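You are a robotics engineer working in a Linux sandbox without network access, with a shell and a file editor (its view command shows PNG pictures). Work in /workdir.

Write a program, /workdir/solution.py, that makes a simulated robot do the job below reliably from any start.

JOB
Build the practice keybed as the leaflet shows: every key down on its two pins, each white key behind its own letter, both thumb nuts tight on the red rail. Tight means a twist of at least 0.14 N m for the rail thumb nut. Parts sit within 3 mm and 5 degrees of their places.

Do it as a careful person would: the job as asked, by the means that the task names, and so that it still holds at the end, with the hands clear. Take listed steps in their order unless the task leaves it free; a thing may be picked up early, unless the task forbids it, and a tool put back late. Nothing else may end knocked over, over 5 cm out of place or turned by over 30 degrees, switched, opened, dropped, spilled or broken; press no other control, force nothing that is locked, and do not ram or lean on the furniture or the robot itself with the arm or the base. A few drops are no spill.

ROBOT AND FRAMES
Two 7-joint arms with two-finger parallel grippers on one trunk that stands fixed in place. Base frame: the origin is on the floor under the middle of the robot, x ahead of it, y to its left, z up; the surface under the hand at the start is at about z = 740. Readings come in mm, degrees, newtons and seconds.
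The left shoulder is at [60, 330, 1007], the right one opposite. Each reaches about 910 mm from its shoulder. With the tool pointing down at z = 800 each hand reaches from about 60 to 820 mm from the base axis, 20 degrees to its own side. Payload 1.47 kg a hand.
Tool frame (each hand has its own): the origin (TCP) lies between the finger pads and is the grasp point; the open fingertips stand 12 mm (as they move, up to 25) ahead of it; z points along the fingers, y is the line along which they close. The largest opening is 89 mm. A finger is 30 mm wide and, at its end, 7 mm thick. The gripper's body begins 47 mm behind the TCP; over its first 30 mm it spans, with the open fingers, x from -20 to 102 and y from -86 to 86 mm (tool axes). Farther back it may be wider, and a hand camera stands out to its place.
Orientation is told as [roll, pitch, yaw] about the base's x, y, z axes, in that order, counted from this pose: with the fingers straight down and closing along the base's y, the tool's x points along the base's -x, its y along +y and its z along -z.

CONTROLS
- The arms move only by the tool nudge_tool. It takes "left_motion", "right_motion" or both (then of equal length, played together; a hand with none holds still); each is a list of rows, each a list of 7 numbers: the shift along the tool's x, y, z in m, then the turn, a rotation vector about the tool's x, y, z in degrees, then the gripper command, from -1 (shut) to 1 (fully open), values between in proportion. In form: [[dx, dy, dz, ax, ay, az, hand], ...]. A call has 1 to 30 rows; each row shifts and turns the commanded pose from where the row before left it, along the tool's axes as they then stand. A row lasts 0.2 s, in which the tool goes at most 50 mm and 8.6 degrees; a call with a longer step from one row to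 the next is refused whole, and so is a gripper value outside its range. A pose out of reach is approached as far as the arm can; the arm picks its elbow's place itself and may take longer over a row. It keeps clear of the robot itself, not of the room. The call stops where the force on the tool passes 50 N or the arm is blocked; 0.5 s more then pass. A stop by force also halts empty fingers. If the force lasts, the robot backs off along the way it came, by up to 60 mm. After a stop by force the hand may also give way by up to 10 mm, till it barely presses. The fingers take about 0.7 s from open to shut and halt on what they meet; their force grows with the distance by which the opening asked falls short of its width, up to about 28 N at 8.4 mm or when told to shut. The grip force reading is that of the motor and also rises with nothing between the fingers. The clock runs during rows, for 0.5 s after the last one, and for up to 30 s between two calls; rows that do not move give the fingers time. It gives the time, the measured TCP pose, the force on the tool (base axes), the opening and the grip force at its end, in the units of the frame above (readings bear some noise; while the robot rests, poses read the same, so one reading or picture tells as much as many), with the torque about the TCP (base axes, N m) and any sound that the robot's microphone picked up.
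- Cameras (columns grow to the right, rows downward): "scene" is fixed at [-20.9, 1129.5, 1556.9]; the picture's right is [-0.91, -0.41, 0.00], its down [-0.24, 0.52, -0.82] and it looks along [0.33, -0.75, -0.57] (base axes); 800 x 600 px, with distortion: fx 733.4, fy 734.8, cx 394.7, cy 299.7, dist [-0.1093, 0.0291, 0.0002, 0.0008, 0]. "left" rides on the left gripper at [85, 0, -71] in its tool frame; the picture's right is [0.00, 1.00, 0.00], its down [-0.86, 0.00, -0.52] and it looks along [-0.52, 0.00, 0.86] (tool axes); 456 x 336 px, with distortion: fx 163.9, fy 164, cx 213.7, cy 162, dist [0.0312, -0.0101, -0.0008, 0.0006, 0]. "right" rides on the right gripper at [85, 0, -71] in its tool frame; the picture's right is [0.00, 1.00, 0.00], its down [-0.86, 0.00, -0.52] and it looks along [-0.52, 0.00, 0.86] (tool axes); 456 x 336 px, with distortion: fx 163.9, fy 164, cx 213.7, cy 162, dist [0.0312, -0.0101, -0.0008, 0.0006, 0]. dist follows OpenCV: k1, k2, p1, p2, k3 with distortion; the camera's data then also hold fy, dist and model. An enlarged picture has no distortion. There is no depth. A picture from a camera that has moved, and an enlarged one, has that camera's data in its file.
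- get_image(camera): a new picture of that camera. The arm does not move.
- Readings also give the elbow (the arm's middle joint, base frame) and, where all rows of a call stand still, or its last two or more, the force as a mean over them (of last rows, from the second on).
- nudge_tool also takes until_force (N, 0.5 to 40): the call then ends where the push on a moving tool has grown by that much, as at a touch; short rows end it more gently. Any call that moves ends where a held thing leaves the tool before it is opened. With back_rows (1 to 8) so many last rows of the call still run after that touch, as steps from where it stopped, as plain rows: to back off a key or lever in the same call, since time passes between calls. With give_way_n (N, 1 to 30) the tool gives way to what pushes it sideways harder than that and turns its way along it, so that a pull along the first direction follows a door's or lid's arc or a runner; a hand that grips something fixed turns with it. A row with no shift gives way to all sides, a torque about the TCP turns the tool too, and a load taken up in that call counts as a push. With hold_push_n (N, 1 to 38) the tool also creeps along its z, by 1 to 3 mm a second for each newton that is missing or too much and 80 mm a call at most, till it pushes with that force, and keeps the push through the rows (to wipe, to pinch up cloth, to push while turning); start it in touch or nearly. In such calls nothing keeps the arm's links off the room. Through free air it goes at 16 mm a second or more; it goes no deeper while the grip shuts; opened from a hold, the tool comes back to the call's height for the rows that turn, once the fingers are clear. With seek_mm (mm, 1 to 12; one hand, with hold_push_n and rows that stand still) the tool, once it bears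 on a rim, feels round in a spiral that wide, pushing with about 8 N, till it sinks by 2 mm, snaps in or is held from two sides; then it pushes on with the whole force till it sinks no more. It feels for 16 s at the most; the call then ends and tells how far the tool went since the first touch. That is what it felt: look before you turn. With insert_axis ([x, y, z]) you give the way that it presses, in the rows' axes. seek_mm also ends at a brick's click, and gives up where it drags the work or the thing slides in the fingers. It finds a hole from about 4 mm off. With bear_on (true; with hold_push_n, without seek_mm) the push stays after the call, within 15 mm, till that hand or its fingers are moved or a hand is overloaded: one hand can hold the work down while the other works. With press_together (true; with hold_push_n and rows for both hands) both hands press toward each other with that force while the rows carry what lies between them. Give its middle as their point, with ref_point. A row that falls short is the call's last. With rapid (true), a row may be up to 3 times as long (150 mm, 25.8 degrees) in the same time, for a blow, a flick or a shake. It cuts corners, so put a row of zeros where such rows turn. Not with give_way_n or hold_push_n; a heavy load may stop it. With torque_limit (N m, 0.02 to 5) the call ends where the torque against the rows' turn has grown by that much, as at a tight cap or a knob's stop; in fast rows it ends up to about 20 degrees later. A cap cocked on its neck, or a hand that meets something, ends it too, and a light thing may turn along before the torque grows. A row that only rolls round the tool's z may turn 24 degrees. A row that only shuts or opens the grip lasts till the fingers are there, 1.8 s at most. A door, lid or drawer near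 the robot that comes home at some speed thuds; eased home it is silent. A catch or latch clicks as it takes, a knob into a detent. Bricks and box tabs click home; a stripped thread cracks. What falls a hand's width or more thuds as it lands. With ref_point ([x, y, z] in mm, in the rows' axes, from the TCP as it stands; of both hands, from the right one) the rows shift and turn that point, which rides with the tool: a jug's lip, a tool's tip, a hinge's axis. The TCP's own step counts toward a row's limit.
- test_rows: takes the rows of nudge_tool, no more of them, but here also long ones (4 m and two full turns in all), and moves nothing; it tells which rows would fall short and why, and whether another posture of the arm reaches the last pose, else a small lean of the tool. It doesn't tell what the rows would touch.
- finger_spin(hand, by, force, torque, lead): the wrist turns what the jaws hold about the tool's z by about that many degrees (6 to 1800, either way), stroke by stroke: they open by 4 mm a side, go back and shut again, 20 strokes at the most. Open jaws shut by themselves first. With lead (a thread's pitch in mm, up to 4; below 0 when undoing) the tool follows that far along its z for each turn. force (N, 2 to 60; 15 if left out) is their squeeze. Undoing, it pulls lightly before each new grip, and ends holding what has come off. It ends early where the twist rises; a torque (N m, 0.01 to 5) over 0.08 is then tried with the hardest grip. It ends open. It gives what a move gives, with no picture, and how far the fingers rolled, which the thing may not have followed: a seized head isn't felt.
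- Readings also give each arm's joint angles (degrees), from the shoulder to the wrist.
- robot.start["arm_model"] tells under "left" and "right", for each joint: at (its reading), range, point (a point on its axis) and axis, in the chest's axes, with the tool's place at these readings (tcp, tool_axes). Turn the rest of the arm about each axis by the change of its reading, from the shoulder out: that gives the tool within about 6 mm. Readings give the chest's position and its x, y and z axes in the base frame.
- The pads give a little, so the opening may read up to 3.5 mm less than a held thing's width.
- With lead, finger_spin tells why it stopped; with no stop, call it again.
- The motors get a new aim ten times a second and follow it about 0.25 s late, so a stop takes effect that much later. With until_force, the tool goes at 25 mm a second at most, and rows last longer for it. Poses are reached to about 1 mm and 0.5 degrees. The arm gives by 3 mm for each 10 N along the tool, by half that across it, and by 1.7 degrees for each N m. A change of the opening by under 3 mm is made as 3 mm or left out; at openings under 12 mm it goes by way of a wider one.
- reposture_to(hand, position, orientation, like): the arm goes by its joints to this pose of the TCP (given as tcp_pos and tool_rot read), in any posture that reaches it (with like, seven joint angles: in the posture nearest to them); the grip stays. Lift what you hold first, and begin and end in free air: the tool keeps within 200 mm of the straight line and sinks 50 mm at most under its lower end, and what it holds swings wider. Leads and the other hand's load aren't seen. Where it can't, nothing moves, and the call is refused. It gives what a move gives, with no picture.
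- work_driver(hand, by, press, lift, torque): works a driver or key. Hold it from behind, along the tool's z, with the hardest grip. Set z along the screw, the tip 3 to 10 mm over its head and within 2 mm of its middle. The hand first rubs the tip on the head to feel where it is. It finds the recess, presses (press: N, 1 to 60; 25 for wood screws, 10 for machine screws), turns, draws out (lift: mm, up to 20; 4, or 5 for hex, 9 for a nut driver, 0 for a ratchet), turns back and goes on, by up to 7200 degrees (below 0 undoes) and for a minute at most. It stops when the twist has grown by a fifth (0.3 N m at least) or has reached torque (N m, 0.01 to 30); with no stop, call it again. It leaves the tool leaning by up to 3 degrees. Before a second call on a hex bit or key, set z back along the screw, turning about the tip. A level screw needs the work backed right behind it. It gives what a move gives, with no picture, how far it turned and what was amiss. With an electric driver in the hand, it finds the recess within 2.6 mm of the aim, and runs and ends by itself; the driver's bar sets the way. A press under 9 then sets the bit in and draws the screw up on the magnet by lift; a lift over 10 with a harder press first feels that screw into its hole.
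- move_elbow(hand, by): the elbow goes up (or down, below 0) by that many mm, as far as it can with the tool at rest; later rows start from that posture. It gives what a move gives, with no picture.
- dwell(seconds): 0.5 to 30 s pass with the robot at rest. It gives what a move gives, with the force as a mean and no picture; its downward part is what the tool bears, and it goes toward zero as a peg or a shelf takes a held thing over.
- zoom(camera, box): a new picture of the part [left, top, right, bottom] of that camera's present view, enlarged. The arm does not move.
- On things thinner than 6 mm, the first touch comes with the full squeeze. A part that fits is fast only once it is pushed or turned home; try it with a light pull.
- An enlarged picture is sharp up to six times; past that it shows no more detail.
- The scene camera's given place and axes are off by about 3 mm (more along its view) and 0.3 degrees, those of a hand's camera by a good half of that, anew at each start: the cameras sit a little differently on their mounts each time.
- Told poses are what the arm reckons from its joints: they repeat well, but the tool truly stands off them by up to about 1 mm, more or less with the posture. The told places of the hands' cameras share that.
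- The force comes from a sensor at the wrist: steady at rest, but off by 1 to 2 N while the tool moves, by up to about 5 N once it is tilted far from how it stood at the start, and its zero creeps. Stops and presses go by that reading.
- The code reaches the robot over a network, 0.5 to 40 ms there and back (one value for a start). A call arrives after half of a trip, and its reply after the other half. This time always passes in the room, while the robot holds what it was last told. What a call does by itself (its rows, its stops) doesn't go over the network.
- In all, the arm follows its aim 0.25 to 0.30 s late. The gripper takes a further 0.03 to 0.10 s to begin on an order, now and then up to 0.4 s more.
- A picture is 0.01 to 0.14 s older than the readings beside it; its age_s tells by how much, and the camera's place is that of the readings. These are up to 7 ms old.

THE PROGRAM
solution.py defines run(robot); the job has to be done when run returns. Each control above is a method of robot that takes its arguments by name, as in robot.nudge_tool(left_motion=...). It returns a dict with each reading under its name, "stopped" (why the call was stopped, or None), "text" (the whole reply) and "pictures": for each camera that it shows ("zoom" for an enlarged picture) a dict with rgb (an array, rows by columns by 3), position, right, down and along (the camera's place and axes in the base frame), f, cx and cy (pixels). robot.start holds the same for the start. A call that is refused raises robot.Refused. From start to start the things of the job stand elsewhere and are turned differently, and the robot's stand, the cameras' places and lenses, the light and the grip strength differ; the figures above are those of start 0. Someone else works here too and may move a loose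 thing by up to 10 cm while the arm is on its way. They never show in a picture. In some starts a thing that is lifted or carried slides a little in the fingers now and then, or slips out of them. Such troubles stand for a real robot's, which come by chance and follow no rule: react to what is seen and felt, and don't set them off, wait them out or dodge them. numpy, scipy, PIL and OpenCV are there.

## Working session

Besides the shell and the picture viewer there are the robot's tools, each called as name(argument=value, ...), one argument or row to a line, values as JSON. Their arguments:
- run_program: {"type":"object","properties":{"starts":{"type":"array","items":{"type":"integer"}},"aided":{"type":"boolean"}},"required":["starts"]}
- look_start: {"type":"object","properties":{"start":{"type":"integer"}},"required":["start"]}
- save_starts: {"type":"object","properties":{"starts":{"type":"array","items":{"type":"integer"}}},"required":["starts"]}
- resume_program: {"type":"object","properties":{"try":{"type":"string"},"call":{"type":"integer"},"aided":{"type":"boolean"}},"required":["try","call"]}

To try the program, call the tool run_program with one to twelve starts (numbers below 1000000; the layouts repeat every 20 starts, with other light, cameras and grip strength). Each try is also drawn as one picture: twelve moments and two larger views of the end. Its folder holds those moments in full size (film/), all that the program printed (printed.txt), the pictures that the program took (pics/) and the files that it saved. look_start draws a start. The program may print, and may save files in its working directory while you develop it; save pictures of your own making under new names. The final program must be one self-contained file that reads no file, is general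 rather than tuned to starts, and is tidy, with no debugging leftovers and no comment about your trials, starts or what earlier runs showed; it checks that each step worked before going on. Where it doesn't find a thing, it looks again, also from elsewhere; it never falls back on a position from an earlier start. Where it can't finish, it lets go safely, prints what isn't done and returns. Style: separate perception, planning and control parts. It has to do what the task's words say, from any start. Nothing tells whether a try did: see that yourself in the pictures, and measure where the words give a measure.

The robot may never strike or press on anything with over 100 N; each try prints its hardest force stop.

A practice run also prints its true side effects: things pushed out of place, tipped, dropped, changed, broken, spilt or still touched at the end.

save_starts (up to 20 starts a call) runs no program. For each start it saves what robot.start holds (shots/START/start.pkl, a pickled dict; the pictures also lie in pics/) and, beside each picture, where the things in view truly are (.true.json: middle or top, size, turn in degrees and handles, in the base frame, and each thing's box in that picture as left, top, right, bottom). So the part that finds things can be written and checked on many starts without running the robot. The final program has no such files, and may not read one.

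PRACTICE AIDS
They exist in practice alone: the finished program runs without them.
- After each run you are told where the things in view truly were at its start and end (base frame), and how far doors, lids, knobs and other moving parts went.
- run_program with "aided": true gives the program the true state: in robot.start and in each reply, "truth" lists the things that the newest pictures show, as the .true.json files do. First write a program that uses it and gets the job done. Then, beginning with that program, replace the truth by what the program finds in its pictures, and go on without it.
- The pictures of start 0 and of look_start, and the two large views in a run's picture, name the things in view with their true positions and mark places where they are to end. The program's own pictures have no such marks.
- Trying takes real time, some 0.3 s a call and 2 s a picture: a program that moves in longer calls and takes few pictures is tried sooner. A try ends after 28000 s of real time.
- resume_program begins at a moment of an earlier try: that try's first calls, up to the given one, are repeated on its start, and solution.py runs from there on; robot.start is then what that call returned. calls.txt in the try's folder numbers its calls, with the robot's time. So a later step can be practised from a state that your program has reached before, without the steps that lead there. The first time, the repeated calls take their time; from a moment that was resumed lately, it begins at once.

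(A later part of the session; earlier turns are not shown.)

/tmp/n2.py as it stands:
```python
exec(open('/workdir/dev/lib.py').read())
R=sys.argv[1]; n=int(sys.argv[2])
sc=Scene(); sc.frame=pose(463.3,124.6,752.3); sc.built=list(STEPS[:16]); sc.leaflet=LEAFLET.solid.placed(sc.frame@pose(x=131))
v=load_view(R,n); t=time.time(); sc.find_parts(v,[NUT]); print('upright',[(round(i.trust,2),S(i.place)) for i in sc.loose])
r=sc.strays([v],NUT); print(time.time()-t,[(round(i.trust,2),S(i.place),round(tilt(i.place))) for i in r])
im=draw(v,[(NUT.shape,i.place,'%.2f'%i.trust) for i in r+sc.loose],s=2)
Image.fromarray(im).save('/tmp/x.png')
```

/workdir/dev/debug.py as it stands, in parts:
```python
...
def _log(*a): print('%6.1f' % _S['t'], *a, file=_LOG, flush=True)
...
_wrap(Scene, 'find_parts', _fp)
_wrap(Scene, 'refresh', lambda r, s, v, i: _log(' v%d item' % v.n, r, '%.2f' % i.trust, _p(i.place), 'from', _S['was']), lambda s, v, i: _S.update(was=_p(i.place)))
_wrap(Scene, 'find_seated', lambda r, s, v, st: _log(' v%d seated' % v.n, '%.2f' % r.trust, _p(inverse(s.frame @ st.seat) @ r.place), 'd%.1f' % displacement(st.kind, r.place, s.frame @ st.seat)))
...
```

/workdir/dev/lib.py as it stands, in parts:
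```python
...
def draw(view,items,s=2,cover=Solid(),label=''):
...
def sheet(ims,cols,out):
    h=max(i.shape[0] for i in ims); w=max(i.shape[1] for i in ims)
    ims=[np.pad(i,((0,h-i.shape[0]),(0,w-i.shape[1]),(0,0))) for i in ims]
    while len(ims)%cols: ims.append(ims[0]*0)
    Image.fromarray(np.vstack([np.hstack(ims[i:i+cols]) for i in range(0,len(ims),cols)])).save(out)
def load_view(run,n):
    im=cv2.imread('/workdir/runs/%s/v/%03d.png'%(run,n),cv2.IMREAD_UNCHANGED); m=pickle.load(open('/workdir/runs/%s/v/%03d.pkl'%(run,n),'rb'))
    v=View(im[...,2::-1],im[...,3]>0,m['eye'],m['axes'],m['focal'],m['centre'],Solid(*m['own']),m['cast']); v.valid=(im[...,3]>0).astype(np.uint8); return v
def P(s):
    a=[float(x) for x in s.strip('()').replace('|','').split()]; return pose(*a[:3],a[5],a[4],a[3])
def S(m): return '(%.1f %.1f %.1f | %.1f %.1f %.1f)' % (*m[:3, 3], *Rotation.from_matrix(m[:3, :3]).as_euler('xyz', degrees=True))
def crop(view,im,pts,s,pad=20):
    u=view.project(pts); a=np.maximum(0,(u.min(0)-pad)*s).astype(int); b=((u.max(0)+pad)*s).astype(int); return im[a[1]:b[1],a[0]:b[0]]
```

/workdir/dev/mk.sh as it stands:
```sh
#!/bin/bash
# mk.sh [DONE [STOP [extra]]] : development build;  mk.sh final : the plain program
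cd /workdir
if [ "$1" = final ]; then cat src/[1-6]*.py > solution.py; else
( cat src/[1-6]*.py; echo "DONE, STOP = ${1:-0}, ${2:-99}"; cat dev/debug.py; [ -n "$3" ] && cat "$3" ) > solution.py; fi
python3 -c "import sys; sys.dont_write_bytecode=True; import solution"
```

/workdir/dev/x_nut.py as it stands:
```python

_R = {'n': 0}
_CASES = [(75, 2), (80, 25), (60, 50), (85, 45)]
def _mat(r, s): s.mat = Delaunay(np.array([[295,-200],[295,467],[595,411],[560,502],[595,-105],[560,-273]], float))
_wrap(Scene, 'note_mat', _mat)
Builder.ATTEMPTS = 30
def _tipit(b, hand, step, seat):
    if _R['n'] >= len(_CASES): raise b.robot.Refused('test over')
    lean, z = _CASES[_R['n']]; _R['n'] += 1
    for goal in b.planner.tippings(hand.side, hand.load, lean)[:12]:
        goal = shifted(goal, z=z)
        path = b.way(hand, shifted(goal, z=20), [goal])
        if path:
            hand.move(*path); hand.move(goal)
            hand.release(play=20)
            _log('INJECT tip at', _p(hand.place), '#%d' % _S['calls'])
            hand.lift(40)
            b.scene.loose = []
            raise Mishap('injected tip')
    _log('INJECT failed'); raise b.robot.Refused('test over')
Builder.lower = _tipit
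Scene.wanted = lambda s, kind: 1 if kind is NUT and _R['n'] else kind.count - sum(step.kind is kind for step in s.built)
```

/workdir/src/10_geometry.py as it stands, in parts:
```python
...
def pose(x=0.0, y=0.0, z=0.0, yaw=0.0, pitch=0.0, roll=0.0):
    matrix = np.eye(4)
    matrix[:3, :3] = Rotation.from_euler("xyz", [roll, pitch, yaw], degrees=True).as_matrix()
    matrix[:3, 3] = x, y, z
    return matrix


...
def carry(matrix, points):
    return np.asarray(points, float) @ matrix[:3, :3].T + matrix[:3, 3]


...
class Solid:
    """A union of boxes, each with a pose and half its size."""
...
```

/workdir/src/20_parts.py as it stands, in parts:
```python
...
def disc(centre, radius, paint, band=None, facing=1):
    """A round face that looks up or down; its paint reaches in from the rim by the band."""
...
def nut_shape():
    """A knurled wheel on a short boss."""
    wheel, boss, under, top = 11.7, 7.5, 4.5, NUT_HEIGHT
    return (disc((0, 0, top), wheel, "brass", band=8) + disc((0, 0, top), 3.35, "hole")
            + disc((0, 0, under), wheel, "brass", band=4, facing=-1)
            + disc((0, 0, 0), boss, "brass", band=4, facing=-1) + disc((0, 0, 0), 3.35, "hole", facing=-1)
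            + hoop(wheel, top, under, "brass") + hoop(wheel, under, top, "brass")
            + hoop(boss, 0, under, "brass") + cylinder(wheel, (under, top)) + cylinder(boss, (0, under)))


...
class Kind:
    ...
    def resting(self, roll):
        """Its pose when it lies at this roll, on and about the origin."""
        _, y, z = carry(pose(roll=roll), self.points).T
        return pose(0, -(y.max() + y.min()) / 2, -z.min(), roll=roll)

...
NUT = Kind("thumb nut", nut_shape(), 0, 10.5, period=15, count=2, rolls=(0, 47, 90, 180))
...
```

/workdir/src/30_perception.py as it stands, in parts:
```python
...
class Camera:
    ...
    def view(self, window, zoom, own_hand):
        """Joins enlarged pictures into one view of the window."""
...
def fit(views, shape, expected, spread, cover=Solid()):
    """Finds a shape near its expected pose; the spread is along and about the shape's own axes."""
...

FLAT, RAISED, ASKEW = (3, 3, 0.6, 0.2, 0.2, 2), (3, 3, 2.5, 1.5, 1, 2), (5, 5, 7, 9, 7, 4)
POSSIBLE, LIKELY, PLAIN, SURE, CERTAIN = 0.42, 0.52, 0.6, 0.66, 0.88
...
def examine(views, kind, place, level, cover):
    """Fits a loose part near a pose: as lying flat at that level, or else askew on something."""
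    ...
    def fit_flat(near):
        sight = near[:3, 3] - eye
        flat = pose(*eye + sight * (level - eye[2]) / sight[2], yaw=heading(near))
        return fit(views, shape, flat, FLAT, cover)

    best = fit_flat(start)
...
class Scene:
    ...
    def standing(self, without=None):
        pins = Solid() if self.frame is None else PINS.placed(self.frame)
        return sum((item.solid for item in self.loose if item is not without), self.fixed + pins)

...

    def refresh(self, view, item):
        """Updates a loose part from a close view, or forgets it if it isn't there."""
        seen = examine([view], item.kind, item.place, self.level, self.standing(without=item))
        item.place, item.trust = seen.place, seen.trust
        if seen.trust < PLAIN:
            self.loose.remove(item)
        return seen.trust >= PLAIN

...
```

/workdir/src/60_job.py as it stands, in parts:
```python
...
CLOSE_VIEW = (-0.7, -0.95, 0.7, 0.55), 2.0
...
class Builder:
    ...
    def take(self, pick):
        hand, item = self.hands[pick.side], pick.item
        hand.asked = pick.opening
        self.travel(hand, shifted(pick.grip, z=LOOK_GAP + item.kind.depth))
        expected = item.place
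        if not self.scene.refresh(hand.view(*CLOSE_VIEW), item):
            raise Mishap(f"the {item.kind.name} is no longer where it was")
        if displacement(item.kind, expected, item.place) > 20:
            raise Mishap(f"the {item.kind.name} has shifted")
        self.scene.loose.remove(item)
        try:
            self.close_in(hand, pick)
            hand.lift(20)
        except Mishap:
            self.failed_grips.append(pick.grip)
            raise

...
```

View /tmp/x.png

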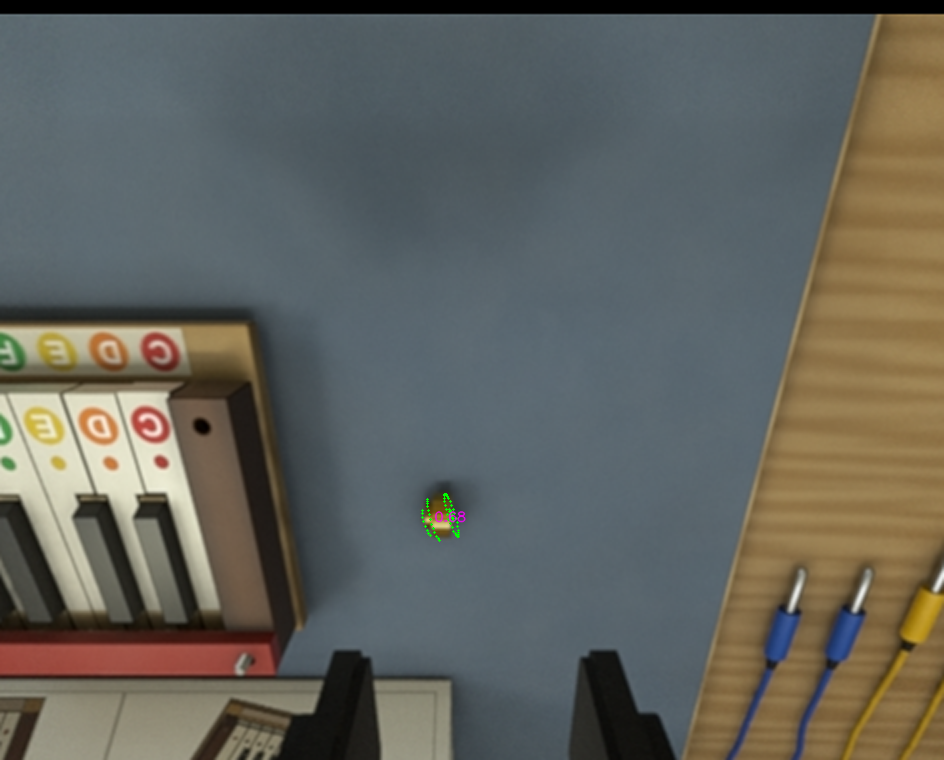

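```bash
cd /workdir && cat > /tmp/n3.py <<'EOF'
exec(open('/workdir/dev/lib.py').read())
v=load_view('024_start12',8)
pl=P('(479.3 324.1 763.1 | 90.0 -0.0 -162.0)')
pts=carry(pl,NUT.points); ims=[crop(v,draw(v,[],s=10),pts,10,12)]
for yaw in (-162,-180,160,0):
    it=examine([v],NUT,pose(479.3,331,752,yaw=yaw)@NUT.resting(90),752.3,Solid()); print(it.trust,S(it.place))
    ims.append(crop(v,draw(v,[(NUT.shape,it.place,'')],s=10),pts,10,12))
sheet(ims,3,'/tmp/x.png')
EOF
python3 /tmp/n3.py
```

```text
0.6038015625361527 (482.8 325.4 763.1 | 90.0 -0.0 -162.1)
0.9248150288006923 (476.3 323.4 763.1 | 90.0 0.0 -179.8)
0.6484838304157798 (476.6 321.3 763.1 | 90.0 -0.0 160.4)
0.6757022560711857 (478.4 341.7 763.1 | 90.0 -0.0 -0.7)
```

View /tmp/x.png

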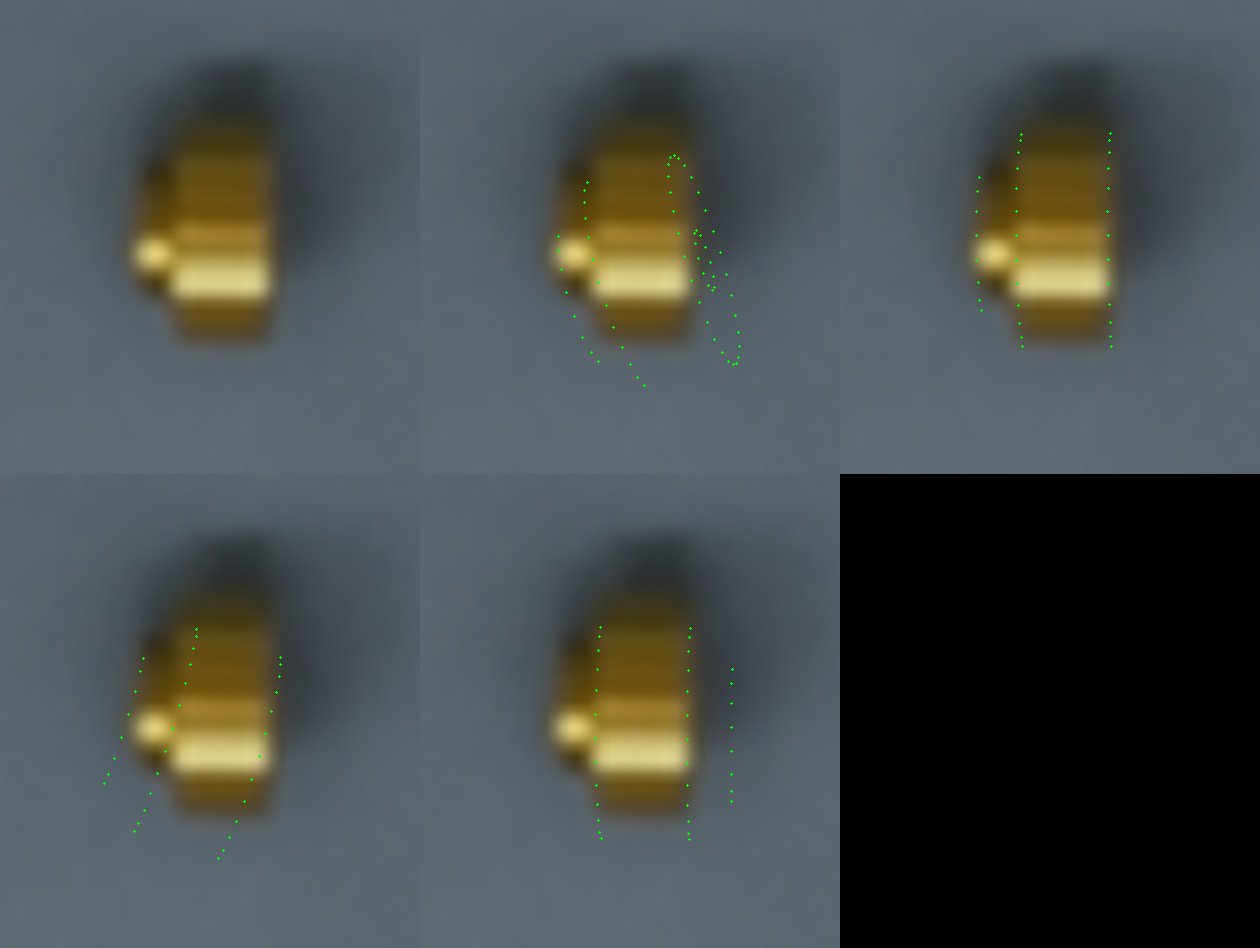

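```bash
cd /workdir && python3 - <<'EOF'
p='src/30_perception.py'; s=open(p).read()
s=s.replace("""        return fit(views, shape, flat, FLAT, cover)
""","""        return fit(views, shape, flat, (*FLAT, max(2, 280 / kind.length)), cover)
""").replace("FLAT, RAISED, ASKEW = (3, 3, 0.6, 0.2, 0.2, 2),","FLAT, RAISED, ASKEW = (3, 3, 0.6, 0.2, 0.2),")
open(p,'w').write(s)
EOF
grep -n "FLAT" src/*; python3 /tmp/n3.py; python3 /tmp/n2.py 024_start12 8; python3 /tmp/n2.py 023_start12 6;  python3 /tmp/n2.py 023_start12 7
```

```text
src/30_perception.py:343:FLAT, RAISED, ASKEW = (3, 3, 0.6, 0.2, 0.2), (3, 3, 2.5, 1.5, 1, 2), (5, 5, 7, 9, 7, 4)
src/30_perception.py:399:        return fit(views, shape, flat, (*FLAT, max(2, 280 / kind.length)), cover)
0.7930969663960765 (479.6 323.7 763.1 | 90.0 -0.0 -177.0)
0.9039631364281259 (476.3 323.4 763.1 | 90.0 0.0 -179.9)
0.8744983000232506 (477.9 323.1 763.1 | 90.0 0.0 178.0)
0.6787686421731921 (478.4 341.8 763.1 | 90.0 -0.0 -0.0)
upright []
14.900845050811768 [(np.float64(0.92), '(477.4 323.6 763.1 | 90.0 -0.0 -178.1)', 90)]
upright [(np.float64(0.96), '(563.7 -161.1 752.3 | -0.0 -0.0 6.0)'), (np.float64(0.94), '(500.2 -160.9 752.3 | -0.0 -0.0 9.0)')]
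14.764187097549438 []
upright [(np.float64(0.94), '(501.1 -161.6 752.3 | 0.0 -0.0 12.0)'), (np.float64(0.88), '(564.6 -161.6 752.2 | 0.0 0.0 0.0)')]
11.1379075050354 []
```

```bash
cd /workdir && dev/mk.sh 16 99 dev/x_nut.py
```

```text
(no output)
```

resume_program(
  try="017_start12",
  call=418,
  aided=true,
)

```text
start 12: the program ran to its end; ended at 686 s after 127 calls; force stops 0; side effects: none; picture: runs/025_start12/film.png
truly, at the start (base frame, mm): key frame middle [463.0, 125.0, 788.0], turned -90.0 degrees; low c piano key middle [360.0, 355.0, 761.0], turned -94.0 degrees; d piano key middle [332.0, -202.0, 761.0], turned 93.0 degrees; e piano key middle [360.0, -49.0, 761.0], turned -93.0 degrees; f piano key middle [533.0, -105.0, 761.0], turned -86.0 degrees; g piano key middle [360.0, 299.0, 761.0], turned -90.0 degrees; a piano key middle [533.0, 355.0, 761.0], turned -94.0 degrees; b piano key middle [360.0, 467.0, 761.0], turned -89.0 degrees; high c piano key middle [360.0, -161.0, 761.0], turned -91.0 degrees; sharp piano key middle [533.0, 299.0, 766.0], turned -89.0 degrees; sharp piano key middle [360.0, 411.0, 766.0], turned -88.0 degrees; sharp piano key middle [533.0, 411.0, 766.0], turned -91.0 degrees; sharp piano key middle [360.0, -105.0, 766.0], turned -90.0 degrees; sharp piano key middle [533.0, -49.0, 766.0], turned -89.0 degrees; cheek block middle [528.0, 502.0, 769.0], turned 10.0 degrees; cheek block middle [568.0, -273.0, 766.0], turned 52.0 degrees
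truly, at the end (base frame, mm): key frame middle [463.0, 125.0, 788.0], turned -90.0 degrees; low c piano key middle [473.0, 207.0, 785.0], turned -90.0 degrees; d piano key middle [473.0, 184.0, 785.0], turned -90.0 degrees; e piano key middle [473.0, 160.0, 785.0], turned -90.0 degrees; f piano key middle [473.0, 137.0, 785.0], turned -90.0 degrees; g piano key middle [474.0, 114.0, 785.0], turned -90.0 degrees; a piano key middle [473.0, 90.0, 785.0], turned -90.0 degrees; b piano key middle [473.0, 66.0, 785.0], turned -90.0 degrees; high c piano key middle [473.0, 43.0, 785.0], turned -90.0 degrees; sharp piano key middle [498.0, 198.0, 790.0], turned -90.0 degrees; sharp piano key middle [497.0, 101.0, 790.0], turned -90.0 degrees; sharp piano key middle [498.0, 75.0, 790.0], turned -90.0 degrees; sharp piano key middle [497.0, 128.0, 790.0], turned -90.0 degrees; sharp piano key middle [497.0, 170.0, 790.0], turned -90.0 degrees; cheek block middle [473.0, 234.0, 786.0], turned -90.0 degrees; cheek block middle [473.0, 17.0, 786.0], turned 90.0 degrees
left thumb nut: injected tip
left thumb nut: injected tip
left thumb nut: injected tip
left thumb nut: injected tip
Stopped: test over
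Not done: left thumb nut, right thumb nut
```

```bash
cd /workdir; R=$(ls -d runs/*/ | tail -1); cut -c1-260 $R/log.txt | grep -v "frame True" | sed -n 8,140p
```

```text
 512.5 leaflet (213.9 -0.8 128.1 | 0.0 27.0 -0.2) q0.93 s0.33
 512.5 == left thumb nut  (call 31, real 71)
 524.1  pick left direct (499.8 -161.1 780.8 | -0.0 -0.0 9.0) open 40
 528.5  v7 item True 0.97 (501.4 -161.2 752.2 | 0.0 0.0 9.0) from (499.8 -161.1 752.3 | -0.0 -0.0 9.0)
 531.7  probe left 0.0 (501.5 -161.7 780.9 | -0.1 0.0 8.6) [-0.2, 0.2, -0.2] #39
 532.9  grasp 23.2 of 21.5 [0.0, -0.1, 0.0] #40
 546.6 INJECT tip at (463.9 350.6 790.1 | 0.7 74.9 90.7) #45
 548.1 MISHAP injected tip #46
 554.9  v8 parts False thumb nut 0.89 (463.6 349.9 752.3 | -0.0 -0.0 -0.0) missing []
 554.9 == left thumb nut  (call 52, real 146)
 554.9  pick left direct (463.6 349.9 780.8 | -0.0 -0.0 -0.0) open 40
 558.1  v9 item True 0.68 (462.8 349.5 752.2 | 0.0 0.0 0.0) from (463.6 349.9 752.3 | -0.0 -0.0 -0.0)
 561.5  probe left 0.0 (463.1 349.7 780.7 | -0.1 -0.1 -0.0) [-0.2, 0.1, 0.2] #59
 562.7  grasp 22.0 of 21.5 [0.0, 0.3, 0.6] #60
 577.0 INJECT tip at (463.4 350.4 821.2 | 0.7 80.0 90.7) #65
 578.5 MISHAP injected tip #66
 583.7  v10 parts False thumb nut 0.98 (463.1 348.1 752.4 | -0.0 -0.0 3.0) missing []
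 583.7 == left thumb nut  (call 72, real 207)
 583.7  pick left direct (463.1 348.1 780.9 | -0.0 -0.0 3.0) open 40
 587.2  v11 item True 0.96 (463.4 348.1 752.3 | 0.0 -0.0 3.0) from (463.1 348.1 752.4 | -0.0 -0.0 3.0)
 590.4  probe left 0.0 (463.7 348.1 780.2 | 0.0 0.2 3.1) [0.2, -0.3, 0.2] #79
 591.6  grasp 22.3 of 21.5 [0.2, -0.1, 0.2] #80
 606.2 INJECT tip at (463.2 350.6 831.7 | 0.4 59.9 90.4) #85
 607.8 MISHAP injected tip #86
 612.1  v12 parts False thumb nut 0.95 (441.9 352.2 752.3 | 0.0 -0.0 0.0) missing []
 612.1 == left thumb nut  (call 92, real 260)
 612.1  pick left direct (441.9 352.2 780.8 | 0.0 -0.0 0.0) open 40
 615.2  v13 item True 0.63 (440.7 351.9 752.2 | 0.0 0.0 0.0) from (441.9 352.2 752.3 | 0.0 -0.0 0.0)
 618.7  probe left 0.0 (440.9 352.3 781.2 | 0.3 0.2 0.2) [0.0, 0.0, 0.1] #99
 619.7  grasp 24.1 of 21.5 [-0.1, 0.2, 0.1] #100
 634.1 INJECT tip at (463.4 350.1 848.7 | 1.3 84.9 91.6) #105
 635.7 MISHAP injected tip #106
 640.4  v14 parts False thumb nut 0.92 (475.7 384.5 752.3 | 0.0 -0.0 6.0) missing []
 640.4 == left thumb nut  (call 112, real 309)
 640.4  pick left direct (475.7 384.5 780.8 | 0.0 -0.0 6.0) open 40
 643.8  v15 item True 0.75 (475.1 385.2 752.2 | 0.0 0.0 6.0) from (475.7 384.5 752.3 | 0.0 -0.0 6.0)
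 647.4  probe left 0.0 (475.7 384.2 780.4 | 0.1 -0.2 6.0) [0.1, -0.2, 0.2] #119
 648.3  grasp 22.3 of 21.5 [-0.2, -0.1, 0.5] #120
 680.9  probe left 3.7 (459.5 317.3 780.4 | -0.1 -0.1 -0.1) [-0.1, 0.2, 0.9] #124
 686.4 end, real 410 {'get_image': (2, 3), 'nudge_tool': (58, 202), 'zoom': (44, 40), 'test_rows': (23, 87)}
```

```bash
cd /workdir && cat > /tmp/n4.py <<'EOF'
exec(open('/workdir/dev/lib.py').read())
ims=[]
for n,pl in [(7,(501.4,-161.2)),(8,(463,349.7)),(9,(463,349.7)),(10,(463.1,348.1)),(11,(463.1,348.1)),(12,(441,352)),(13,(441,352)),(14,(475.4,385)),(15,(475.4,385))]:
    v=load_view('025_start12',n); base=pose(*pl,752.3); pts=carry(base,NUT.points)
    s=8 if n%2==0 else 3.5
    a=examine([v],NUT,base,752.3,Solid()); b=examine([v],NUT,base@NUT.resting(180),752.3,Solid())
    print(n,'up %.2f'%a.trust,S(a.place),'down %.2f'%b.trust,S(b.place))
    im=crop(v,draw(v,[],s=s),pts,s,8); im=cv2.resize(im,(300,300)); cv2.putText(im,'v%d %.2f/%.2f'%(n,a.trust,b.trust),(4,14),0,.5,(255,255,0),1,cv2.LINE_AA); ims.append(im)
sheet(ims,5,'/tmp/x.png')
EOF
python3 /tmp/n4.py
```

```text
7 up 0.97 (501.5 -161.2 752.2 | 0.0 0.0 0.0) down 0.56 (503.7 -160.8 766.4 | -180.0 0.0 -0.0)
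8 up 0.89 (463.5 350.0 752.3 | -0.0 -0.0 -0.0) down 0.78 (465.2 349.9 766.4 | -180.0 -0.0 -0.0)
9 up 0.68 (462.8 349.5 752.2 | 0.0 0.0 -0.0) down 0.89 (465.5 350.0 766.4 | -180.0 -0.0 -0.0)
10 up 0.98 (463.1 348.1 752.3 | -0.0 -0.0 -0.0) down 0.69 (464.7 348.1 766.4 | -180.0 -0.0 -0.0)
11 up 0.96 (463.4 348.1 752.4 | 0.0 -0.0 -0.0) down 0.53 (465.6 348.3 766.4 | -180.0 -0.0 -0.0)
12 up 0.95 (441.9 352.1 752.3 | -0.0 0.0 0.0) down 0.83 (443.3 352.1 766.4 | -180.0 -0.0 -0.0)
13 up 0.63 (440.7 351.9 752.2 | 0.0 0.0 -0.0) down 0.87 (443.4 352.4 766.4 | -180.0 -0.0 -0.0)
14 up 0.86 (475.7 384.6 752.3 | 0.0 -0.0 -0.0) down 0.86 (477.6 385.0 766.4 | -180.0 -0.0 -0.0)
15 up 0.75 (475.1 385.1 752.2 | 0.0 0.0 0.0) down 0.90 (477.7 385.5 766.4 | -180.0 -0.0 -0.0)
```

View /tmp/x.png

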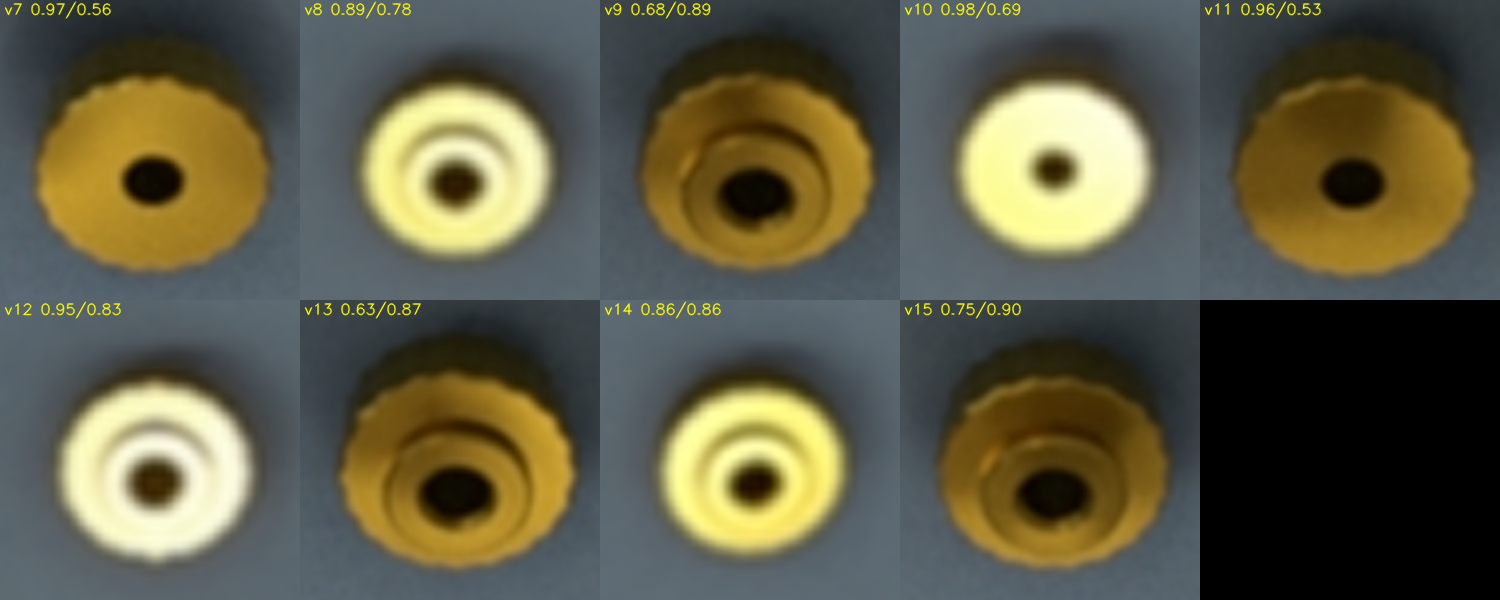

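```bash
cd /workdir && python3 - <<'EOF'
p='src/30_perception.py'; s=open(p).read()
s=s.replace('''    def refresh(self, view, item):
        """Updates a loose part from a close view, or forgets it if it isn't there."""
        seen = examine([view], item.kind, item.place, self.level, self.standing(without=item))
''','''    def refresh(self, view, item, either_way_up=False):
        """Updates a loose part, or forgets it if it isn't there."""
        cover = self.standing(without=item)
        places = [item.place @ item.kind.resting(roll) for roll in ((0, 180) if either_way_up else (0,))]
        seen = max((examine([view], item.kind, place, self.level, cover) for place in places),
                   key=lambda seen: seen.trust)
''')
s=s.replace("places = [item.place @ item.kind.resting(roll) for roll in ((0, 180) if either_way_up else (0,))]","places = [item.place, item.place @ item.kind.resting(180)] if either_way_up else [item.place]")
open(p,'w').write(s)
p='src/60_job.py'; s=open(p).read()
s=s.replace("self.scene.refresh(hand.view(*CLOSE_VIEW), item):","self.scene.refresh(hand.view(*CLOSE_VIEW), item, either_way_up=item.kind is NUT):")
s=s.replace('''f"the {item.kind.name} has shifted"''','''f"the {item.kind.name} does not lie as was thought"''')
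open(p,'w').write(s)
p='src/20_parts.py'; s=open(p).read()
s=s.replace('disc((0, 0, 0), 3.35, "hole", facing=-1)','disc((0, 0, 0), 4.0, "hole", facing=-1)')
open(p,'w').write(s)
p='dev/debug.py'; s=open(p).read()
s=s.replace("lambda r, s, v, i: _log(' v%d item'","lambda r, s, v, i, **k: _log(' v%d item'").replace("lambda s, v, i: _S.update(was","lambda s, v, i, **k: _S.update(was")
open(p,'w').write(s)
EOF
python3 /tmp/n4.py; sed -i 's/4.0, "hole", facing=-1/3.7, "hole", facing=-1/' src/20_parts.py; python3 /tmp/n4.py
```

```text
7 up 0.97 (501.5 -161.2 752.2 | 0.0 0.0 0.0) down 0.55 (503.7 -160.8 766.4 | -180.0 0.0 -0.0)
8 up 0.89 (463.5 350.0 752.3 | -0.0 -0.0 -0.0) down 0.79 (465.4 349.9 766.3 | 180.0 -0.0 -0.0)
9 up 0.68 (462.8 349.5 752.2 | 0.0 0.0 -0.0) down 0.89 (465.6 350.0 766.4 | -180.0 -0.0 -0.0)
10 up 0.98 (463.1 348.1 752.3 | -0.0 -0.0 -0.0) down 0.66 (464.9 348.1 766.4 | 180.0 -0.0 -0.0)
11 up 0.96 (463.4 348.1 752.4 | 0.0 -0.0 -0.0) down 0.53 (465.6 348.4 766.4 | -180.0 -0.0 -0.0)
12 up 0.95 (441.9 352.1 752.3 | -0.0 0.0 0.0) down 0.83 (443.4 352.2 766.4 | 180.0 -0.0 -0.0)
13 up 0.63 (440.7 351.9 752.2 | 0.0 0.0 -0.0) down 0.86 (443.4 352.4 766.3 | -180.0 -0.0 -0.0)
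14 up 0.86 (475.7 384.6 752.3 | 0.0 -0.0 -0.0) down 0.86 (477.7 385.0 766.4 | -180.0 -0.0 -0.0)
15 up 0.75 (475.1 385.1 752.2 | 0.0 0.0 0.0) down 0.88 (477.9 385.5 766.4 | 180.0 -0.0 -0.0)
7 up 0.97 (501.5 -161.2 752.2 | 0.0 0.0 0.0) down 0.56 (503.7 -160.8 766.4 | -180.0 0.0 -0.0)
8 up 0.89 (463.5 350.0 752.3 | -0.0 -0.0 -0.0) down 0.78 (465.3 349.9 766.3 | 180.0 -0.0 -0.0)
9 up 0.68 (462.8 349.5 752.2 | 0.0 0.0 -0.0) down 0.89 (465.5 350.0 766.4 | -180.0 -0.0 -0.0)
10 up 0.98 (463.1 348.1 752.3 | -0.0 -0.0 -0.0) down 0.69 (464.8 348.1 766.4 | 180.0 -0.0 -0.0)
11 up 0.96 (463.4 348.1 752.4 | 0.0 -0.0 -0.0) down 0.52 (465.7 348.3 766.3 | -180.0 -0.0 -0.0)
12 up 0.95 (441.9 352.1 752.3 | -0.0 0.0 0.0) down 0.83 (443.4 352.2 766.4 | 180.0 -0.0 -0.0)
13 up 0.63 (440.7 351.9 752.2 | 0.0 0.0 -0.0) down 0.87 (443.4 352.4 766.4 | -180.0 -0.0 -0.0)
14 up 0.86 (475.7 384.6 752.3 | 0.0 -0.0 -0.0) down 0.86 (477.7 385.0 766.4 | -180.0 -0.0 -0.0)
15 up 0.75 (475.1 385.1 752.2 | 0.0 0.0 0.0) down 0.88 (477.9 385.5 766.3 | -180.0 -0.0 -0.0)
```

```bash
cd /workdir && sed -i 's/3.7, "hole", facing=-1/3.35, "hole", facing=-1/' src/20_parts.py; sed -i 's/^_CASES = .*/_CASES = [(75, 2), (60, 50), (85, 45)]/' dev/x_nut.py; dev/mk.sh 16 99 dev/x_nut.py
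```

```text
(no output)
```

resume_program(
  try="017_start12",
  call=418,
  aided=true,
)

```text
start 12: the program ran to its end; ended at 1356 s after 496 calls; force stops 0; side effects: none; picture: runs/026_start12/film.png
truly, at the start (base frame, mm): key frame middle [463.0, 125.0, 788.0], turned -90.0 degrees; low c piano key middle [360.0, 355.0, 761.0], turned -94.0 degrees; d piano key middle [332.0, -202.0, 761.0], turned 93.0 degrees; e piano key middle [360.0, -49.0, 761.0], turned -93.0 degrees; f piano key middle [533.0, -105.0, 761.0], turned -86.0 degrees; g piano key middle [360.0, 299.0, 761.0], turned -90.0 degrees; a piano key middle [533.0, 355.0, 761.0], turned -94.0 degrees; b piano key middle [360.0, 467.0, 761.0], turned -89.0 degrees; high c piano key middle [360.0, -161.0, 761.0], turned -91.0 degrees; sharp piano key middle [533.0, 299.0, 766.0], turned -89.0 degrees; sharp piano key middle [360.0, 411.0, 766.0], turned -88.0 degrees; sharp piano key middle [533.0, 411.0, 766.0], turned -91.0 degrees; sharp piano key middle [360.0, -105.0, 766.0], turned -90.0 degrees; sharp piano key middle [533.0, -49.0, 766.0], turned -89.0 degrees; cheek block middle [528.0, 502.0, 769.0], turned 10.0 degrees; cheek block middle [568.0, -273.0, 766.0], turned 52.0 degrees
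truly, at the end (base frame, mm): key frame middle [463.0, 125.0, 788.0], turned -90.0 degrees; low c piano key middle [473.0, 207.0, 785.0], turned -90.0 degrees; d piano key middle [473.0, 184.0, 785.0], turned -90.0 degrees; e piano key middle [473.0, 160.0, 785.0], turned -90.0 degrees; f piano key middle [473.0, 137.0, 785.0], turned -90.0 degrees; g piano key middle [474.0, 114.0, 785.0], turned -90.0 degrees; a piano key middle [473.0, 90.0, 785.0], turned -90.0 degrees; b piano key middle [473.0, 66.0, 785.0], turned -90.0 degrees; high c piano key middle [473.0, 43.0, 785.0], turned -90.0 degrees; sharp piano key middle [498.0, 198.0, 790.0], turned -90.0 degrees; sharp piano key middle [497.0, 101.0, 790.0], turned -90.0 degrees; sharp piano key middle [498.0, 75.0, 790.0], turned -90.0 degrees; sharp piano key middle [497.0, 128.0, 790.0], turned -90.0 degrees; sharp piano key middle [497.0, 170.0, 790.0], turned -90.0 degrees; cheek block middle [473.0, 234.0, 786.0], turned -90.0 degrees; cheek block middle [473.0, 17.0, 786.0], turned 90.0 degrees
left thumb nut: injected tip
left thumb nut: the part slipped out of the fingers
left thumb nut: injected tip
left thumb nut: injected tip
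left thumb nut: the fingers met something at the thumb nut
left thumb nut: the fingers met something at the thumb nut
left thumb nut: the fingers met something at the thumb nut
left thumb nut: the fingers met something at the thumb nut
left thumb nut: the fingers met something at the thumb nut
left thumb nut: the fingers met something at the thumb nut
left thumb nut: the part slipped out of the fingers
left thumb nut: the fingers met something at the thumb nut
left thumb nut: the fingers met something at the thumb nut
left thumb nut: the fingers met something at the thumb nut
left thumb nut: the fingers met something at the thumb nut
left thumb nut: the fingers met something at the thumb nut
left thumb nut: the fingers met something at the thumb nut
left thumb nut: the fingers met something at the thumb nut
left thumb nut: the fingers met something at the thumb nut
left thumb nut: the thumb nut does not lie as was thought
Stopped: test over
Not done: left thumb nut, right thumb nut
```

```bash
cd /workdir; R=$(ls -d runs/*/ | tail -1); cut -c1-200 $R/log.txt | grep -v "frame True\|grasp 2" | sed -n 8,140p
```

```text
 514.2 leaflet (213.6 -0.8 127.9 | 0.0 27.0 -0.2) q0.91 s0.33
 514.2 == left thumb nut  (call 31, real 72)
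 526.6  pick left direct (499.6 -161.1 780.9 | -0.0 -0.0 9.0) open 40
 531.1  v7 item True 0.95 (501.1 -161.3 752.3 | 0.0 0.0 9.0) from (499.6 -161.1 752.4 | -0.0 -0.0 9.0)
 534.6  probe left 0.0 (500.6 -161.1 781.1 | -0.0 0.3 8.6) [-0.2, 0.1, 0.4] #39
 549.5 INJECT tip at (462.9 350.3 789.6 | 0.3 75.1 90.4) #45
 551.1 MISHAP injected tip #46
 557.8  v8 parts False  missing ['thumb nut']
 557.8  v[8] strays 0.89 (461.3 324.5 763.1 | 90.0 0.0 178.2)
 569.2  v[9, 8] strays 0.91 (464.7 324.5 763.1 | 90.0 -0.0 -179.5)
 569.2 == left thumb nut  (call 58, real 184)
 569.2  pick left TIP72 (464.5 340.7 783.1 | 0.0 0.0 -89.5) open 40
 591.7  v10 item True 0.87 (463.4 323.1 763.1 | 90.0 0.0 179.6) from (464.7 324.5 763.1 | 90.0 -0.0 -179.5)
 595.3  probe left 0.0 (463.2 338.7 782.4 | -0.1 0.0 -90.3) [-0.2, -0.2, 0.2] #66
 598.0   #68 nudge_tool ['stopped in row 5 (left hand): the held thing left the tool; the commanded pose is now the measured one']
 598.0 MISHAP the part slipped out of the fingers #68
 607.8  v11 parts False  missing ['thumb nut']
 607.8  v[11] strays 0.90 (450.6 326.9 763.1 | 90.0 -0.0 175.6)
 620.8  v[12, 11] strays 0.90 (453.4 326.6 763.0 | 90.0 -0.0 176.1)
 620.8 == left thumb nut  (call 81, real 278)
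 620.8  pick left TIP72 (454.5 342.8 783.0 | 0.0 0.0 -93.9) open 40
 641.9  v13 item True 0.89 (452.0 325.4 763.1 | 90.0 0.0 175.3) from (453.4 326.6 763.0 | 90.0 -0.0 176.1)
 645.4  probe left 0.0 (453.7 342.3 782.7 | -0.1 0.1 -94.7) [-0.1, -0.1, 0.1] #89
 662.9  probe left 0.0 (463.5 351.6 783.6 | 0.2 72.0 90.2) [0.0, -0.6, -0.2] #95
 670.4  v14 parts False thumb nut 0.99 (464.1 337.8 752.4 | -0.0 -0.0 3.0) missing []
 670.4 == left thumb nut  (call 103, real 363)
 670.4  pick left RELAY (456.1 337.4 780.9 | -0.0 -0.0 3.0) open 40
 673.0  v15 item True 0.97 (464.3 337.7 752.3 | 0.0 -0.0 3.0) from (464.1 337.8 752.4 | -0.0 -0.0 3.0)
 676.5  probe left 0.0 (456.5 337.9 781.0 | 0.2 0.0 3.1) [0.3, -0.1, 0.4] #110
 705.8  probe left 4.1 (450.8 316.8 780.9 | 0.0 0.1 -0.3) [-0.2, -0.2, 0.8] #115
 708.3 == left thumb nut  (call 117, real 440)
 708.3  pick left direct (459.5 316.5 780.8 | 0.0 0.0 -0.0) open 40
 710.8  v16 item True 0.97 (458.1 316.3 752.3 | 0.0 -0.0 -0.0) from (459.5 316.5 752.3 | 0.0 0.0 -0.0)
 714.4  probe left 0.0 (458.4 316.7 781.1 | 0.3 -0.0 0.2) [0.3, -0.2, 0.1] #124
 728.5 INJECT tip at (462.9 350.2 831.6 | -0.1 60.1 90.1) #130
 730.1 MISHAP injected tip #131
 734.5  v17 parts False  missing ['thumb nut']
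 734.5  v[17] strays 0.75 (435.8 284.6 763.1 | 90.0 0.0 -114.5)
 750.6  v[18, 17] strays 0.81 (436.1 284.8 763.0 | 90.0 -0.0 -113.5)
 750.6 == left thumb nut  (call 143, real 545)
 750.6  pick left TIP72 (421.2 291.3 783.0 | 0.0 0.0 -23.5) open 40
 770.5  v19 item True 0.81 (436.5 284.6 763.2 | 90.0 0.0 -111.8) from (436.1 284.8 763.0 | 90.0 -0.0 -113.5)
 774.3  probe left 0.0 (421.1 290.1 782.9 | -0.3 0.2 -21.6) [-0.1, -0.4, 0.2] #150
 789.9  probe left 0.0 (463.1 350.2 783.8 | 0.6 72.0 90.7) [0.0, -0.5, 0.0] #155
 797.4  v20 parts False thumb nut 0.99 (463.4 336.2 752.4 | -0.0 -0.0 -0.0) missing []
 797.4 == left thumb nut  (call 163, real 618)
 797.4  pick left RELAY (455.4 336.2 780.9 | -0.0 -0.0 -0.0) open 40
 799.8  v21 item True 0.96 (463.8 336.1 752.3 | 0.0 0.0 -0.0) from (463.4 336.2 752.4 | -0.0 -0.0 -0.0)
 803.3  probe left 0.0 (456.7 336.3 781.1 | 0.1 -0.3 0.0) [-0.1, -0.4, 0.2] #170
 827.8  probe left 4.4 (451.9 316.5 781.2 | -0.1 0.0 -0.1) [-0.5, -0.5, 0.6] #175
 830.3 == left thumb nut  (call 177, real 700)
 830.3  pick left direct (459.5 316.5 780.8 | 0.0 0.0 -0.0) open 40
 832.7  v22 item True 0.97 (458.5 316.0 752.3 | 0.0 -0.0 -0.0) from (459.5 316.5 752.3 | 0.0 0.0 -0.0)
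 836.2  probe left 0.0 (458.7 316.6 780.8 | -0.1 0.0 -0.1) [-0.1, -0.5, 0.1] #184
 850.9 INJECT tip at (463.7 350.0 848.6 | -1.9 85.2 88.1) #190
 852.4 MISHAP injected tip #191
 856.4  v23 parts False thumb nut 0.90 (457.3 276.1 752.3 | -0.0 -0.0 -0.0) missing []
 856.4 == left thumb nut  (call 197, real 779)
 856.4  pick left direct (457.3 276.1 780.8 | -0.0 0.0 90.0) open 40
 862.9  v24 item True 0.82 (458.0 277.0 746.1 | -9.8 -0.6 0.1) from (457.3 276.1 752.3 | -0.0 -0.0 -0.0)
 866.8  probe left 4.5 (457.8 282.4 778.7 | -0.2 9.9 90.2) [0.1, -0.5, 0.2] #204
 866.8 MISHAP the fingers met something at the thumb nut #204
 871.0  v25 parts False thumb nut 0.88 (457.0 274.9 752.3 | -0.0 -0.0 6.0) missing []
 871.0 == left thumb nut  (call 210, real 818)
 871.0  pick left direct (457.0 274.9 780.8 | -0.0 0.0 96.0) open 40
 876.6  v26 item True 0.84 (457.9 276.0 747.0 | -10.6 -0.0 6.0) from (457.0 274.9 752.3 | -0.0 -0.0 6.0)
 880.4  probe left 3.9 (457.7 281.9 778.9 | -0.2 10.9 96.1) [0.2, -0.6, 0.4] #217
 880.4 MISHAP the fingers met something at the thumb nut #217
 884.9  v27 parts False thumb nut 0.88 (457.0 275.3 752.3 | -0.0 -0.0 -0.0) missing []
 884.9 == left thumb nut  (call 223, real 852)
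 884.9  pick left direct (457.0 275.3 780.8 | -0.0 0.0 90.0) open 40
 890.1  v28 item True 0.91 (458.1 276.2 747.2 | -10.3 -0.3 0.0) from (457.0 275.3 752.3 | -0.0 -0.0 -0.0)
 893.8  probe left 3.6 (457.9 281.6 778.8 | -0.4 10.2 90.1) [-0.1, -0.9, 0.4] #230
 893.8 MISHAP the fingers met something at the thumb nut #230
 898.0  v29 parts False thumb nut 0.91 (457.1 275.0 752.4 | -0.0 -0.0 -0.0) missing []
 898.0 == left thumb nut  (call 236, real 885)
 898.0  pick left direct (457.1 275.0 780.9 | -0.0 0.0 90.0) open 40
 903.2  v30 item True 0.86 (457.8 275.8 747.5 | -10.1 0.3 -0.0) from (457.1 275.0 752.4 | -0.0 -0.0 -0.0)
 907.1  probe left 3.2 (457.5 281.0 778.7 | 0.0 9.9 90.0) [-0.1, -0.3, 0.8] #243
 907.1 MISHAP the fingers met something at the thumb nut #243
 911.3  v31 parts False thumb nut 0.90 (457.4 275.0 752.4 | -0.0 -0.0 -0.0) missing []
 911.3 == left thumb nut  (call 249, real 919)
 911.3  pick left RELAY (457.4 267.0 780.9 | -0.0 0.0 90.0) open 40
 917.0  v32 item True 0.98 (458.1 277.1 746.3 | -12.2 -0.4 0.0) from (457.4 275.0 752.4 | -0.0 -0.0 -0.0)
 920.9  probe left 3.9 (458.2 277.3 779.2 | -0.3 12.3 90.1) [0.2, -0.5, 0.6] #256
 920.9 MISHAP the fingers met something at the thumb nut #256
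 925.1  v33 parts False thumb nut 0.88 (456.9 274.9 752.3 | -0.0 -0.0 3.0) missing []
 925.1 == left thumb nut  (call 262, real 954)
 925.1  pick left RELAY (457.3 266.9 780.8 | -0.0 0.0 93.0) open 40
 930.6  v34 item True 0.83 (458.0 272.7 752.3 | 0.0 -0.0 2.9) from (456.9 274.9 752.3 | -0.0 -0.0 3.0)
 933.9  probe left 12.5 (459.6 264.5 793.2 | 0.1 -0.1 93.0) [0.0, -0.7, 0.4] #269
 933.9 MISHAP the fingers met something at the thumb nut #269
 938.1  v35 parts False thumb nut 0.89 (457.2 274.7 752.3 | 0.0 -0.0 -0.0) missing []
 938.1 == left thumb nut  (call 275, real 999)
 938.1  pick left RELAY (457.2 274.7 783.8 | -0.0 -0.0 90.0) open 40
 945.8  v36 item True 0.89 (457.9 276.2 746.9 | -9.9 0.4 -0.0) from (457.2 274.7 752.3 | 0.0 -0.0 -0.0)
 950.1  probe left 0.0 (458.6 281.9 778.7 | 0.4 10.2 90.3) [-1.0, 0.0, 2.7] #282
 978.8   #286 nudge_tool ['stopped in row 6 (left hand): the held thing left the tool; the commanded pose is now the measured one']
 978.8 MISHAP the part slipped out of the fingers #286
 981.8  v37 parts False thumb nut 0.91 (441.3 274.5 752.3 | -0.0 -0.0 3.0) missing []
 981.8 == left thumb nut  (call 292, real 1123)
 981.8  pick left direct (441.3 274.5 780.8 | -0.0 0.0 93.0) open 40
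 988.4  v38 item True 0.91 (441.6 275.3 747.3 | -10.6 0.9 2.9) from (441.3 274.5 752.3 | -0.0 -0.0 3.0)
 992.8  probe left 3.6 (442.8 280.4 778.7 | 0.8 10.4 93.0) [-1.0, -0.4, 1.6] #299
 992.8 MISHAP the fingers met something at the thumb nut #299
 997.0  v39 parts False thumb nut 0.87 (441.1 274.5 752.3 | -0.0 -0.0 6.0) missing []
 997.0 == left thumb nut  (call 305, real 1160)
 997.0  pick left direct (441.1 274.5 780.8 | -0.0 0.0 96.0) open 40
1003.7  v40 item True 0.86 (441.3 275.7 746.9 | -10.3 0.2 6.0) from (441.1 274.5 752.3 | -0.0 -0.0 6.0)
1007.9  probe left 3.9 (441.5 282.1 778.6 | 0.0 10.3 95.9) [0.2, -0.7, 0.5] #312
1007.9 MISHAP the fingers met something at the thumb nut #312
1012.3  v41 parts False thumb nut 0.87 (441.1 274.3 752.3 | -0.0 -0.0 6.0) missing []
1012.3 == left thumb nut  (call 318, real 1198)
1012.3  pick left direct (441.1 274.3 780.8 | -0.0 0.0 96.0) open 40
1020.0  v42 item True 0.90 (441.9 275.9 746.6 | -10.4 -1.1 6.1) from (441.1 274.3 752.3 | -0.0 -0.0 6.0)
1024.2  probe left 4.7 (440.7 281.7 779.2 | -1.0 10.4 95.7) [0.2, -0.6, 0.6] #325
1024.2 MISHAP the fingers met something at the thumb nut #325
1028.7  v43 parts False thumb nut 0.88 (440.9 274.5 752.3 | -0.0 -0.0 3.0) missing []
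1028.7 == left thumb nut  (call 331, real 1235)
1028.7  pick left direct (440.9 274.5 780.8 | -0.0 0.0 93.0) open 40
1035.1  v44 item True 0.91 (441.5 275.4 747.2 | -10.4 -0.3 3.0) from (440.9 274.5 752.3 | -0.0 -0.0 3.0)
1039.2  probe left 3.9 (441.5 282.2 778.8 | -0.5 10.5 93.0) [-0.1, -0.7, 0.6] #338
1039.2 MISHAP the fingers met something at the thumb nut #338
1043.4  v45 parts False thumb nut 0.88 (440.8 274.6 752.4 | -0.0 -0.0 -0.0) missing []
1043.4 == left thumb nut  (call 344, real 1269)
1043.4  pick left direct (440.8 274.6 780.9 | -0.0 0.0 90.0) open 40
1049.7  v46 item True 0.86 (441.5 275.6 746.9 | -10.2 0.8 -0.1) from (440.8 274.6 752.4 | -0.0 -0.0 -0.0)
1053.8  probe left 4.2 (443.5 281.1 778.8 | 0.7 10.1 90.1) [-0.2, -0.3, 1.4] #351
1053.8 MISHAP the fingers met something at the thumb nut #351
1058.0  v47 parts False thumb nut 0.90 (440.8 274.3 752.3 | -0.0 -0.0 -0.0) missing []
1058.0 == left thumb nut  (call 357, real 1301)
1058.0  pick left direct (440.8 274.3 780.8 | -0.0 0.0 90.0) open 40
1064.1  v48 item True 0.88 (441.8 275.0 747.8 | -10.5 0.6 -0.0) from (440.8 274.3 752.3 | -0.0 -0.0 -0.0)
```

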